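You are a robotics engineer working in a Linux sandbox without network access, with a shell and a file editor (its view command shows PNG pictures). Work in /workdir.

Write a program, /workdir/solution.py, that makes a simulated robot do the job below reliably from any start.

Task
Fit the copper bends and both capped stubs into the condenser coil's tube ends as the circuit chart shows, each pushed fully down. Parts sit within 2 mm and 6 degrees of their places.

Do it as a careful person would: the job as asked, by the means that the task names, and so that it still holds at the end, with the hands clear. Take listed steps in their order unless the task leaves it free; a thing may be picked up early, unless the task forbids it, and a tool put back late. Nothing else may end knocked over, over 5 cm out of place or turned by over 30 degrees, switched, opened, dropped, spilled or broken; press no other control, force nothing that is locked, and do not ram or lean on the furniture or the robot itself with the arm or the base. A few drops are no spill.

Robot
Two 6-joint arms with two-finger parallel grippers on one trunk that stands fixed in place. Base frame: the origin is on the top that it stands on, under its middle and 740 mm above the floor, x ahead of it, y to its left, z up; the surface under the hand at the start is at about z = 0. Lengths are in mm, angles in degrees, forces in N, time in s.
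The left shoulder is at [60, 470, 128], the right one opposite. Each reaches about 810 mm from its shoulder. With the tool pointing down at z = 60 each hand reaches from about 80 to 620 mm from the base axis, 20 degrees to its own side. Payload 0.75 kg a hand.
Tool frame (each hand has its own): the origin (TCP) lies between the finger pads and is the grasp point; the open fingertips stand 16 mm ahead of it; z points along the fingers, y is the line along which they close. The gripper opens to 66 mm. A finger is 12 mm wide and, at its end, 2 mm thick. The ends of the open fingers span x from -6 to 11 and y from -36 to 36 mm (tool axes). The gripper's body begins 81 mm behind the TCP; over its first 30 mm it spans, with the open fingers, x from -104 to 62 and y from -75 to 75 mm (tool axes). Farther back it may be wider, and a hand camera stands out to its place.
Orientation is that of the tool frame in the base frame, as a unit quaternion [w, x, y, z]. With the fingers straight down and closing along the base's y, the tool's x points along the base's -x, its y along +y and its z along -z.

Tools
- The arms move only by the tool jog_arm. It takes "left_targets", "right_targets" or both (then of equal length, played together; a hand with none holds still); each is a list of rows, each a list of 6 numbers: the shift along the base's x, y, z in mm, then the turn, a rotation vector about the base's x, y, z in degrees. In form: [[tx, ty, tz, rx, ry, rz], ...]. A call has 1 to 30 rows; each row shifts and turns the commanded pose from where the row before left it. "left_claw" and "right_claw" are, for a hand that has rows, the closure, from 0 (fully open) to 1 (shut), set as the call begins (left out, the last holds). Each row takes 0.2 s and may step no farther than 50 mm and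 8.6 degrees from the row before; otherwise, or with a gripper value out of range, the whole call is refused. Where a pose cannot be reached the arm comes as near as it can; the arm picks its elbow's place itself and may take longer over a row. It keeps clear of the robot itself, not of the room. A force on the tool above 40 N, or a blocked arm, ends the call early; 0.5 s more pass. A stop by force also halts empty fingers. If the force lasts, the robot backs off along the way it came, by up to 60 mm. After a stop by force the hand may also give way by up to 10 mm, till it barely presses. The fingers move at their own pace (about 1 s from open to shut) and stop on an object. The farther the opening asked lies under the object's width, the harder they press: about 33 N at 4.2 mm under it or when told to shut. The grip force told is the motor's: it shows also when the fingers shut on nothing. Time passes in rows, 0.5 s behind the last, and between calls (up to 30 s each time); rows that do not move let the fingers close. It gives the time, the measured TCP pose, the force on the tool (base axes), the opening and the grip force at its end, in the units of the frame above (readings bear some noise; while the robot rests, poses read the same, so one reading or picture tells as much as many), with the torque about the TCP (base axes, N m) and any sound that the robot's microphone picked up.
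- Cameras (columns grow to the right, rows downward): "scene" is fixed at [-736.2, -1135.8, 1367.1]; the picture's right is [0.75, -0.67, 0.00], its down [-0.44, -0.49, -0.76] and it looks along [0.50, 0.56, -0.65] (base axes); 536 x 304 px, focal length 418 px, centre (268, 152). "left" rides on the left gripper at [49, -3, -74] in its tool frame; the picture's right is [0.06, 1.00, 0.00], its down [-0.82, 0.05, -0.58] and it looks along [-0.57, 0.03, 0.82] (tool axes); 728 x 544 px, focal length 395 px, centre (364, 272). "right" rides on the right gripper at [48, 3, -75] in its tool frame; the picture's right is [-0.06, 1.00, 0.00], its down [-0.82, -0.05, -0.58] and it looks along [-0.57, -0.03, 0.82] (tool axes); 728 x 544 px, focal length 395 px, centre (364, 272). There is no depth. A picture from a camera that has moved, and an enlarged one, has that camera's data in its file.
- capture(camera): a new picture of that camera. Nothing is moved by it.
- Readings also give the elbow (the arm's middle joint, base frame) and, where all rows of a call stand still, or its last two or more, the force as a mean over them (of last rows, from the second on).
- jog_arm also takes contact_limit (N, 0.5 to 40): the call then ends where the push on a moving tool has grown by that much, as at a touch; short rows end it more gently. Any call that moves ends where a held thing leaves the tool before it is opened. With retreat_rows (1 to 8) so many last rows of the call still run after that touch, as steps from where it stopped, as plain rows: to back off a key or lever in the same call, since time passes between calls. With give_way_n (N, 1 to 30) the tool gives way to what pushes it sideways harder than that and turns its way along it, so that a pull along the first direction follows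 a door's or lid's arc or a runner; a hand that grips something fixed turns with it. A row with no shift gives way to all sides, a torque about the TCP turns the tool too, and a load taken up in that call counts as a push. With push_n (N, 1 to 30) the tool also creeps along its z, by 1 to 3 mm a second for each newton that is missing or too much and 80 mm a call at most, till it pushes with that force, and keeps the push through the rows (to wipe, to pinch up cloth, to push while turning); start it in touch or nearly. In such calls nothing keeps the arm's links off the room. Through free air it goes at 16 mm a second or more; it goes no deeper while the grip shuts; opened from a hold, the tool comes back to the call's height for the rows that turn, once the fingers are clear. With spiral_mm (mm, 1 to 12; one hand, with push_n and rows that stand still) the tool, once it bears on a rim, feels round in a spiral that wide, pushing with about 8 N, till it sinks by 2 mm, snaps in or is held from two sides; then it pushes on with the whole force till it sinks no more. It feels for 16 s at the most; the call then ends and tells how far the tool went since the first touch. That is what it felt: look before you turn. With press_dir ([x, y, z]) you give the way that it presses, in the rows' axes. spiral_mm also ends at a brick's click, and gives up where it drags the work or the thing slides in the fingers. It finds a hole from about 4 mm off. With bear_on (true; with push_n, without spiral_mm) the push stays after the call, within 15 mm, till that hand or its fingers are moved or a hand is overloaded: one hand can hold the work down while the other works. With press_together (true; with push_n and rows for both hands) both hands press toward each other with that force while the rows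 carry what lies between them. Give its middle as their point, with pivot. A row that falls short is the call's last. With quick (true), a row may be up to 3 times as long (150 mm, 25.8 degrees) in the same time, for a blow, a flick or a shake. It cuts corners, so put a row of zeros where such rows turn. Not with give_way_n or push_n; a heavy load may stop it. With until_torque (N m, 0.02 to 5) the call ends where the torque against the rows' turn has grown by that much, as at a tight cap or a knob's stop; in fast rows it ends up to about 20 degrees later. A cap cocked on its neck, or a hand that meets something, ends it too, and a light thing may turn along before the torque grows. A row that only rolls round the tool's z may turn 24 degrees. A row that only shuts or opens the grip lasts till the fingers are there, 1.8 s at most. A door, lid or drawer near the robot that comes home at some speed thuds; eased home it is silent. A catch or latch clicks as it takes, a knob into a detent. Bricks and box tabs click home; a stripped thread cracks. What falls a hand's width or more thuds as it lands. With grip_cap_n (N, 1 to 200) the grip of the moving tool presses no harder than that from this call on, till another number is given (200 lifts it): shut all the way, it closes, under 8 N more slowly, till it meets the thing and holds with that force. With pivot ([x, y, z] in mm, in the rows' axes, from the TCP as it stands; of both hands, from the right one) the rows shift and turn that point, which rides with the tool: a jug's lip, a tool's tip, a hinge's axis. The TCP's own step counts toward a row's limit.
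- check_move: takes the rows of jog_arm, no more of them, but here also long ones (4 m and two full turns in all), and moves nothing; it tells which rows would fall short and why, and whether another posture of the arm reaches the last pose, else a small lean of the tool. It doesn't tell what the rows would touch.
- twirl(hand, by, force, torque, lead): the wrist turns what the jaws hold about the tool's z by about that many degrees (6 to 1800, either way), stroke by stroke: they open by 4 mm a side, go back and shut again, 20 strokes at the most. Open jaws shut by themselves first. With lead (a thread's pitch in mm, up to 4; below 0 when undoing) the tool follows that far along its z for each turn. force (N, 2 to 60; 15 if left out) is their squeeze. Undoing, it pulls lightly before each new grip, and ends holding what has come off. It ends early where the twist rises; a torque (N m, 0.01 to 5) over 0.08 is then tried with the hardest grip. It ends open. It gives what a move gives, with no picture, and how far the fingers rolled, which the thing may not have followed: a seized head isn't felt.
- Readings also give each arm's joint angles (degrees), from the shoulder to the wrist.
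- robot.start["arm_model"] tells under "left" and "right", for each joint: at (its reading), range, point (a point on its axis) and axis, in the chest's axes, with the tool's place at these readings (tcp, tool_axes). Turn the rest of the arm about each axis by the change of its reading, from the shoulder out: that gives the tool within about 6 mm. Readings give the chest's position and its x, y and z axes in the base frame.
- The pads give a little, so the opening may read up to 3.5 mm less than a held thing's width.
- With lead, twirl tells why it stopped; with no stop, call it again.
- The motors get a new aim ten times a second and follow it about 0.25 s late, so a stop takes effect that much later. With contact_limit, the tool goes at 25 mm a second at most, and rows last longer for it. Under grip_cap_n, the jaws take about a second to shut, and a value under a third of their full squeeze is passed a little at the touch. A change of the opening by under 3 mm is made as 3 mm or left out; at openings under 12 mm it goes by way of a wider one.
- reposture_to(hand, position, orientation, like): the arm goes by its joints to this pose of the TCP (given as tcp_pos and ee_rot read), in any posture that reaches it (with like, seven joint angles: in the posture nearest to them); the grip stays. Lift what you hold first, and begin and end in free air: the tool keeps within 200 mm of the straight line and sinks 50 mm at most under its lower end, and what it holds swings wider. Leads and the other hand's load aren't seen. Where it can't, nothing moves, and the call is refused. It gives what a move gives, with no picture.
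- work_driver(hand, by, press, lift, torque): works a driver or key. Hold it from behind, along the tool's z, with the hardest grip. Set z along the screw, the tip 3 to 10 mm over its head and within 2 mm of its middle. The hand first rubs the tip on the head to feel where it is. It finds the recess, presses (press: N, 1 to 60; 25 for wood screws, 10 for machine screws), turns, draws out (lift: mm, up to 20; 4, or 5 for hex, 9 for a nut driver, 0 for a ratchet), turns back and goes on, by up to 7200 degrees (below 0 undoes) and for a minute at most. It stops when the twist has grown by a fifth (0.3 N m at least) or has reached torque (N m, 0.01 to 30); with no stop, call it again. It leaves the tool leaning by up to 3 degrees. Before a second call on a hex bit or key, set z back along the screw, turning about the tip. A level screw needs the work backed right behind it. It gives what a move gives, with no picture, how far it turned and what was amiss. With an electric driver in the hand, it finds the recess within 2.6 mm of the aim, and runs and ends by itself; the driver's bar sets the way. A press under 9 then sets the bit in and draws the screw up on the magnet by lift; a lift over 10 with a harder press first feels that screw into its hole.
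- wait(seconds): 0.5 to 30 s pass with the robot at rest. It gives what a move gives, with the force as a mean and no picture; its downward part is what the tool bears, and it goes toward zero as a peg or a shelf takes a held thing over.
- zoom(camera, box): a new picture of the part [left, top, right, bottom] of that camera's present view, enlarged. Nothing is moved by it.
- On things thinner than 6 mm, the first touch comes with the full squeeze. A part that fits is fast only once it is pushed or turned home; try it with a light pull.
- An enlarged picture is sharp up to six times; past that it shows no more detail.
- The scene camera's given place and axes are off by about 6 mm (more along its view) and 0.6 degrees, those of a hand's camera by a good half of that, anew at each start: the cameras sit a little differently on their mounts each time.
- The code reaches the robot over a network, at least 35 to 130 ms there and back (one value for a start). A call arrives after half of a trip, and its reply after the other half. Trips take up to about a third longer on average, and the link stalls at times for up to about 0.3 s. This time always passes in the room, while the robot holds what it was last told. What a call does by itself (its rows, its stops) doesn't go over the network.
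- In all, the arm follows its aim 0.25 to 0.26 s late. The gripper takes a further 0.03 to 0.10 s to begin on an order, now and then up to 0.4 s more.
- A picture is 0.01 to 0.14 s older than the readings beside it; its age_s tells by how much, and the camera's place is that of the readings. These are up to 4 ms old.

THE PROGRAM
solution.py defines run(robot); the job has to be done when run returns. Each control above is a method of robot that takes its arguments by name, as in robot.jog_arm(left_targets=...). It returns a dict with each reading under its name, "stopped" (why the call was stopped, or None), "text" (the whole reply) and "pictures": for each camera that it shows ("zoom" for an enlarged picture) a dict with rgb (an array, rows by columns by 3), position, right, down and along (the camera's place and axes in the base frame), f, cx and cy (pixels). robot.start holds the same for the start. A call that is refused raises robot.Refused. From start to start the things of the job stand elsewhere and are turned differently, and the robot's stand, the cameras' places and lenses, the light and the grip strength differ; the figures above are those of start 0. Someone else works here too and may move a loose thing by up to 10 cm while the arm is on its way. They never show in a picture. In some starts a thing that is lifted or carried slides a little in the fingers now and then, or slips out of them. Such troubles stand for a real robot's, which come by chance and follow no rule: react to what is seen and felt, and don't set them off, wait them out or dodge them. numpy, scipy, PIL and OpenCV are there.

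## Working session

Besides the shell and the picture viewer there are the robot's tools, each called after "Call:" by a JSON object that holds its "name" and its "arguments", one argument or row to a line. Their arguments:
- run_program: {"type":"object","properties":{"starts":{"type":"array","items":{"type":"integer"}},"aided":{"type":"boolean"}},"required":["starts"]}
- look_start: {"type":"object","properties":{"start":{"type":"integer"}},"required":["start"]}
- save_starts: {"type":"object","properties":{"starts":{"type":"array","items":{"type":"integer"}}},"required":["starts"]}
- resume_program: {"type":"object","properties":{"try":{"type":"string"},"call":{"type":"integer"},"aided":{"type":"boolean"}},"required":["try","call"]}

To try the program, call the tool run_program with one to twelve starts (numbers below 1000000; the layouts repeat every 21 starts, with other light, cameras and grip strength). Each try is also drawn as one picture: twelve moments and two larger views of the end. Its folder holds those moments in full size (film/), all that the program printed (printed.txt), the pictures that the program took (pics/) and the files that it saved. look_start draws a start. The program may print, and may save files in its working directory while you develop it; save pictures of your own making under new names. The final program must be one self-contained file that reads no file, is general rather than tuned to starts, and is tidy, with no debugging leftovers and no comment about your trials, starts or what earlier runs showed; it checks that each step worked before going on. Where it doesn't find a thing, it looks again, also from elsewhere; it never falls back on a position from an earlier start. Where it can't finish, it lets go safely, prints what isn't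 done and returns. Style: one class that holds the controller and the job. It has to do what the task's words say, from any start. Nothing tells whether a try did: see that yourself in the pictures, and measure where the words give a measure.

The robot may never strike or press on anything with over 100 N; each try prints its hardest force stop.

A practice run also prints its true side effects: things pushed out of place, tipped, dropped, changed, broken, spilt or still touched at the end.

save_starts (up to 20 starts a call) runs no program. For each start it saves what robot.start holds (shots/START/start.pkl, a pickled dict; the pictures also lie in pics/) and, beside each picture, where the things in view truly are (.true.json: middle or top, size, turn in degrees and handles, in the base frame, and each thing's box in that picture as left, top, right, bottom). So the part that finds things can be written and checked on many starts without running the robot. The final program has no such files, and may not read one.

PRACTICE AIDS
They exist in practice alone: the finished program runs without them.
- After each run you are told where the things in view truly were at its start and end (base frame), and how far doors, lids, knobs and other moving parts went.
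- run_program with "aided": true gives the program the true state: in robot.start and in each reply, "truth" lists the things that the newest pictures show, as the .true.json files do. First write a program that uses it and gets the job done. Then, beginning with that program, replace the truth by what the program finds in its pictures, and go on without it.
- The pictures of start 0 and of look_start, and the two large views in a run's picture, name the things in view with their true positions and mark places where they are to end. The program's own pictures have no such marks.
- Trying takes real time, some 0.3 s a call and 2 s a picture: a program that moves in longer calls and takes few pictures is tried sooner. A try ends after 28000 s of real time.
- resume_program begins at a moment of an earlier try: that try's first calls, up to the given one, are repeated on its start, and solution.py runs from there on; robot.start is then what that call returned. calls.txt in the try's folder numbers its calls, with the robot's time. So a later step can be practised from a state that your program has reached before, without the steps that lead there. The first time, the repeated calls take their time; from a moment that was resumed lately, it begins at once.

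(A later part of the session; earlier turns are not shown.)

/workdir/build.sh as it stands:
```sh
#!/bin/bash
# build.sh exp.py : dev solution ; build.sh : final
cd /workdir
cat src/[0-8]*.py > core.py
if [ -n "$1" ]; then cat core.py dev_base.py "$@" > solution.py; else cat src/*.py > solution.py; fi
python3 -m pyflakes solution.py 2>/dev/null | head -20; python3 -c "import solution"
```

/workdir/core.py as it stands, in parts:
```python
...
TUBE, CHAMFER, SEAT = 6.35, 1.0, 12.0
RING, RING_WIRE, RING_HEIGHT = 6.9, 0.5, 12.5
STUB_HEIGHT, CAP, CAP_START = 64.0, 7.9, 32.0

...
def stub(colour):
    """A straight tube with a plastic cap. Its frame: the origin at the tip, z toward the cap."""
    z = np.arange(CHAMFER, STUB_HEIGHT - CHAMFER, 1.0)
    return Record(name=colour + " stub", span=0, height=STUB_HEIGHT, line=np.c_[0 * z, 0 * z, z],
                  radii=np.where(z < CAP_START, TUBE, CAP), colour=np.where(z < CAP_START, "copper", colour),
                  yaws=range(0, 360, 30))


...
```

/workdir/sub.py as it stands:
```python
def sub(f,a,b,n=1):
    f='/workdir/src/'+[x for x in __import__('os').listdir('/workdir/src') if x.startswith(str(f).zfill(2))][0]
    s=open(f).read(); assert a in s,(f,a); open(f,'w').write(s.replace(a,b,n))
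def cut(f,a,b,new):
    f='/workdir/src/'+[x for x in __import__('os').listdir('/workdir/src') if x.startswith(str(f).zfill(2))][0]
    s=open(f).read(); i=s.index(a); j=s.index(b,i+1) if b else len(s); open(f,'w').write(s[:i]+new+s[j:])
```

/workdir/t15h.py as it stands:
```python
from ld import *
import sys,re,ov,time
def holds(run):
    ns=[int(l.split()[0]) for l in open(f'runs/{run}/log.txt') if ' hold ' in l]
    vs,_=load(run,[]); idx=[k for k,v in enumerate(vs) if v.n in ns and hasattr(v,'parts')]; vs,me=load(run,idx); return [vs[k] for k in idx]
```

```bash
cd /workdir; python3 - <<'E'
from sub import *
sub(0,"6.9, 0.5, 12.5","6.85, 0.45, 12.4"); sub(0,"64.0, 7.9, 32.0","64.0, 7.8, 29.5")
sub(25,"z = np.arange(CHAMFER, STUB_HEIGHT - CHAMFER, 1.0)","z = np.r_[np.arange(CHAMFER, CAP_START - 1), np.linspace(CAP_START, STUB_HEIGHT - 2, 33)]")
E
./build.sh e5.py; python3 t15.py 010_start7 011_start7 | cut -c1-250;  python3 t16.py 011_start7:154,244 010_start7:50,135,215,396,421,445
```

```text
50 short 76/0.93/2 79/0.96/2 53/0.81/-15 52/0.55/0 64/0.69/14 32/0.66/-17 56/0.65/14 50/0.90/-15 55/0.51/33 26/0.42/-33 | best [282.4  99.4 178.9] 4.0 [([279.0, 100.0, 178.0], 30, 4)] 0.3s
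77 short 77/0.95/0 77/0.91/1 63/0.74/-9 77/0.95/0 51/0.48/12 32/0.59/-19 46/0.45/12 52/0.89/-17 41/0.46/29 24/0.47/-35 | best [302.   50.7 178.9] 1.7 [([299.0, 51.0, 178.0], 90, 2)] 0.3s
104 short 81/0.97/-0 74/0.88/0 47/0.72/-13 82/0.98/-0 60/0.63/12 35/0.60/-16 44/0.49/15 52/0.78/-18 38/0.35/31 23/0.50/-34 | best [270.   31.6 182.9] 1.5 [([266.0, 32.0, 182.0], 90, 1)] 0.3s
111 short 79/0.93/1 80/0.92/2 60/0.87/-15 78/0.91/1 60/0.56/12 27/0.52/-20 51/0.51/11 52/0.90/-18 50/0.43/33 24/0.42/-35 | best [267.4  35.4 183.9] 0.5 [([263.0, 36.0, 183.0], 90, 1)] 0.2s
135 short 89/1.00/2 67/0.69/11 90/0.99/2 50/0.61/-0 59/0.58/15 48/0.50/-15 47/0.50/11 52/0.74/-14 38/0.37/29 31/0.61/-36 | best [283.5  -8.1 195.7] 1.4 [([278.0, -8.0, 195.0], -151, 2)] 0.3s
143 short 89/1.00/2 88/0.99/2 89/1.00/1 53/0.45/-3 56/0.57/13 45/0.46/-15 51/0.49/14 51/0.71/-16 40/0.47/30 29/0.65/-33 | best [282.4 -11.3 181.1] 1.2 [([279.0, -11.0, 181.0], -151, 2)] 0.4s
150 short 64/0.66/1 63/0.65/5 81/0.94/-5 39/0.42/-1 49/0.62/12 50/0.46/-13 41/0.48/12 41/0.55/-12 23/0.46/32 27/0.24/-34 | best [286.3  -8.7 187.5] 8.2 [([282.0, -9.0, 187.0], -151, 9)] 0.3s
171 short 78/0.93/1 77/0.96/2 66/0.77/-4 57/0.60/2 57/0.51/18 55/0.98/-20 48/0.50/11 54/0.90/-20 41/0.31/27 25/0.54/-33 | best [282.9 -63.6 191. ] 5.4 [([279.0, -64.0, 190.0], 150, 5)] 0.3s
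195 short 85/0.97/2 84/0.94/2 85/0.96/2 48/0.58/-2 60/0.59/14 49/0.51/-16 40/0.41/12 55/0.69/-14 42/0.60/26 36/0.78/-33 | best [ 299.2 -131.2  189.6] 2.5 [([296.0, -132.0, 189.0], -91, 3)] 0.3s
215 short 76/0.98/-0 78/0.96/0 77/0.98/-0 42/0.46/-1 58/0.60/14 55/0.95/-21 46/0.47/12 55/0.92/-20 39/0.38/30 30/0.64/-34 | best [ 264.7 -150.4  189.1] 2.8 [([261.0, -151.0, 189.0], -92, 1)] 0.3s
223 short 77/0.98/1 78/0.97/2 66/0.80/-11 48/0.47/-0 59/0.59/12 49/0.98/-20 55/0.58/13 49/0.98/-16 45/0.45/32 27/0.54/-34 | best [ 268.9 -152.9  188. ] 0.5 [([265.0, -153.0, 187.0], -90, 1)] 0.4s
251 short 163/0.99/1 162/1.00/1 158/1.00/-1 164/1.00/1 129/0.83/5 156/0.99/-4 162/0.99/2 156/0.98/-2 79/0.45/28 59/0.38/-28 | best [217.7 -83.9  43.2] 91.1 [([213.0, -84.0, 43.0], 133, 91)] 0.3s
270 short 167/0.99/-3 163/0.90/2 167/0.99/-3 171/0.92/-2 156/0.83/4 163/0.99/-8 154/0.82/4 154/0.99/-7 84/0.43/23 63/0.37/-33 | best [216.6 -82.5  39.4] 93.9 [([212.0, -83.0, 39.0], 94, 91)] 0.3s
288 short 170/0.97/-0 179/0.96/1 165/0.99/-2 171/0.97/-0 172/0.91/2 169/0.99/-3 181/0.97/1 165/0.99/-2 86/0.49/17 65/0.38/-39 | best [201.7 -91.7  42.7] 100.1 [([198.0, -92.0, 42.0], 102, 100)] 0.3s
303 short 130/0.99/1 132/0.99/2 131/0.98/-3 132/0.99/1 123/0.93/5 119/0.92/-13 130/0.99/2 132/0.97/-4 71/0.50/20 61/0.48/-30 | best [202.3 -87.7  40.3] 93.9 [([198.0, -88.0, 40.0], 119, 91)] 0.3s
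323 short 141/0.98/1 140/0.98/2 143/0.97/-0 141/0.98/1 127/0.90/13 120/0.83/-10 130/0.92/11 143/0.94/-1 102/0.71/20 65/0.47/-29 | best [193.6 -75.2  41.6] 93.6 [([189.0, -75.0, 42.0], 141, 91)] 0.3s
326 short 136/0.98/-1 137/0.98/-1 138/0.99/-2 137/0.98/-1 123/0.87/4 134/0.92/-8 138/1.00/-0 142/0.97/-3 78/0.59/21 51/0.34/-36 | best [  32.4 -115.5   50.8] 86.4 [([28.0, -115.0, 50.0], -60, 84)] 0.3s
348 short 181/0.98/0 164/0.99/2 175/0.95/-1 181/0.98/0 155/0.93/8 156/0.85/-6 166/0.99/2 176/0.96/-1 73/0.42/38 89/0.59/-20 | best [  31.1 -117.    45.6] 91.2 [([26.0, -117.0, 45.0], -62, 91)] 0.3s
351 short 162/0.87/-1 156/0.94/2 159/0.85/-1 89/0.54/-5 158/0.96/3 163/0.89/-6 110/0.61/11 92/0.56/-14 71/0.50/27 110/0.56/-22 | best [  31.9 -115.7   62.4] 2.4 [([27.0, -115.0, 61.0], 88, 2)] 0.3s
373 short 81/0.99/1 84/0.99/1 82/1.00/-2 60/0.66/-2 53/0.54/17 49/1.00/-18 48/0.46/12 46/0.69/-13 41/0.37/30 25/0.54/-33 | best [ 283.8 -198.3  188.9] 1.8 [([280.0, -199.0, 189.0], 30, 2)] 0.3s
396 cross 122/0.96/0 85/0.70/6 97/0.96/-12 84/0.73/1 80/0.68/13 66/0.74/-16 85/0.73/11 99/0.96/-13 38/0.43/34 42/0.41/-31 | best [285.8 -68.5 189.8] 2.7 [([282.0, -69.0, 189.0], -120, 2)] 0.4s
421 blue  71/0.88/-1 58/0.56/9 38/0.72/-9 48/0.49/4 54/0.47/17 26/0.54/-16 44/0.41/13 26/0.52/-14 30/0.30/29 13/0.40/-28 | best [265.7 125.2 193.3] 4.0 [([263.0, 125.0, 193.0], 150, 4)] 0.3s
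445 red s 74/0.95/-1 52/0.42/10 40/0.79/-10 72/0.90/-0 48/0.50/19 32/0.68/-13 45/0.43/16 29/0.59/-14 34/0.20/33 17/0.51/-26 | best [ 301.3 -227.   193.7] 1.9 [([298.0, -227.0, 193.0], 0, 2)] 0.2s
144 short 71/0.95/0 66/0.87/1 49/0.73/-13 70/0.88/1 52/0.47/15 46/0.96/-21 37/0.39/15 52/0.97/-19 37/0.37/34 32/0.63/-32 | best [282.4  98.2 187.1] 4.1 [([280.0, 99.0, 187.0], -150, 3)] 0.3s
154 short 73/1.00/-0 69/0.99/0 52/0.72/-14 40/0.48/3 60/0.56/20 40/0.91/-22 45/0.51/17 53/0.99/-19 50/0.53/36 27/0.56/-33 | best [282.4 101.9 179.5] 0.5 [([280.0, 102.0, 179.0], -150, 1)] 0.2s
163 short 71/0.99/-1 66/0.96/-0 52/0.81/-15 47/0.60/6 58/0.56/20 44/0.87/-19 51/0.64/16 32/0.58/-18 56/0.59/35 25/0.55/-33 | best [282.8 101.8 176. ] 1.1 [([280.0, 102.0, 175.0], -150, 1)] 0.4s
172 short 74/0.95/-1 70/0.97/-0 54/0.77/-12 35/0.45/1 55/0.52/21 40/0.94/-19 50/0.57/16 30/0.56/-18 52/0.51/35 28/0.63/-33 | best [282.  102.5 181. ] 1.9 [([279.0, 103.0, 180.0], -150, 2)] 0.2s
181 short 75/0.97/1 71/0.95/2 46/0.87/-14 68/0.88/1 53/0.56/14 43/0.96/-18 41/0.45/15 49/0.96/-17 37/0.37/32 29/0.61/-33 | best [284.8 101.1 191.2] 2.6 [([282.0, 102.0, 191.0], -150, 3)] 0.2s
190 short 74/0.96/1 72/0.97/2 50/0.84/-14 61/0.78/1 52/0.55/18 42/0.94/-18 46/0.51/14 48/0.97/-18 45/0.42/33 26/0.57/-33 | best [283.  100.5 190.1] 1.0 [([280.0, 101.0, 189.0], -152, 2)] 0.2s
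199 short 68/0.97/1 70/0.97/2 46/0.86/-14 61/0.76/2 50/0.52/22 38/0.93/-19 54/0.70/16 49/0.83/-16 43/0.50/32 27/0.54/-33 | best [281.8 101.6 183.2] 3.2 [([279.0, 102.0, 182.0], -152, 3)] 0.2s
208 short 72/0.97/-0 59/0.75/2 50/0.89/-14 45/0.52/-2 42/0.49/22 38/0.95/-19 59/0.64/14 38/0.70/-17 42/0.45/31 27/0.56/-33 | best [281.5 102.6 179.8] 1.7 [([279.0, 103.0, 179.0], -151, 2)] 0.2s
217 short 69/0.97/-0 68/0.98/0 52/0.79/-10 49/0.56/-0 42/0.43/19 39/0.94/-19 45/0.46/15 44/0.85/-16 32/0.29/34 31/0.61/-33 | best [283.3 102.9 187.9] 2.6 [([281.0, 103.0, 187.0], -152, 3)] 0.2s
226 short 68/0.96/-0 67/0.96/0 44/0.86/-15 46/0.49/-1 48/0.52/22 38/0.93/-19 45/0.54/14 27/0.52/-17 44/0.51/36 47/0.93/-33 | best [283.7 101.8 179.4] 2.8 [([281.0, 102.0, 179.0], -151, 3)] 0.2s
235 short 68/0.97/-1 71/0.96/-0 50/0.87/-13 44/0.53/2 55/0.60/20 40/0.99/-20 47/0.61/14 29/0.59/-17 49/0.51/34 41/0.90/-32 | best [282.6 102.5 182.7] 2.3 [([280.0, 103.0, 182.0], -152, 2)] 0.2s
244 short 67/0.96/1 67/0.96/2 43/0.89/-14 69/0.98/1 47/0.58/18 35/0.90/-20 39/0.56/16 36/0.85/-16 48/0.53/33 52/0.93/-33 | best [282.1 100.6 181.7] 2.9 [([279.0, 101.0, 181.0], -151, 3)] 0.2s
253 short 70/0.96/1 66/0.93/2 56/0.94/-11 70/0.99/0 51/0.63/15 37/1.00/-19 46/0.61/14 37/0.97/-16 40/0.44/33 54/0.95/-33 | best [283.9 103.4 175.8] 2.7 [([281.0, 104.0, 175.0], -151, 3)] 0.2s
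262 short 55/0.97/-0 37/0.98/7 48/0.94/-9 55/1.00/-1 46/0.97/20 37/0.95/-19 29/0.68/14 44/0.99/-14 32/0.45/39 59/0.77/-34 | best [281.5  99.7 186.2] 34.0 [([281.0, 101.0, 186.0], -150, 3)] 0.2s
271 short 28/0.95/-0 30/0.84/8 32/0.74/-4 36/0.88/-2 38/0.97/19 49/0.82/-18 32/0.66/13 47/0.81/-13 26/0.67/34 47/0.76/-31 | best [285.3 108.5 180. ] 39.5 [([285.0, 111.0, 181.0], -149, 13)] 0.2s
280 short 33/1.00/1 33/0.85/9 35/0.78/-4 33/0.90/1 40/1.00/19 47/0.72/-18 27/0.69/14 47/0.71/-9 23/0.62/34 52/0.68/-29 | best [292.7 109.6 180.6] 19.1 [([290.0, 111.0, 179.0], -146, 37)] 0.2s
289 short 30/0.94/0 26/0.80/8 38/0.80/-8 32/0.81/-0 24/0.63/19 46/0.71/-17 30/0.72/13 33/0.71/-13 21/0.57/35 42/0.69/-34 | best [283.2 104.  179.3] 17.9 [([282.0, 106.0, 180.0], -151, 15)] 0.2s
298 short 41/0.85/-0 34/0.78/9 44/0.83/-8 43/0.87/-2 29/0.90/18 44/0.79/-20 39/0.73/14 43/0.84/-14 17/0.38/35 45/0.93/-36 | best [282.   98.9 180.2] 52.4 [([284.0, 103.0, 185.0], -148, 16)] 0.2s
307 short 52/0.91/-2 52/0.91/7 50/0.89/-11 52/0.91/-2 31/0.50/19 51/0.95/-19 44/0.90/11 49/0.87/-13 24/0.67/33 45/0.89/-32 | best [281.8 105.6 178.5] 28.7 [([287.0, 111.0, 183.0], -144, 31)] 0.2s
```

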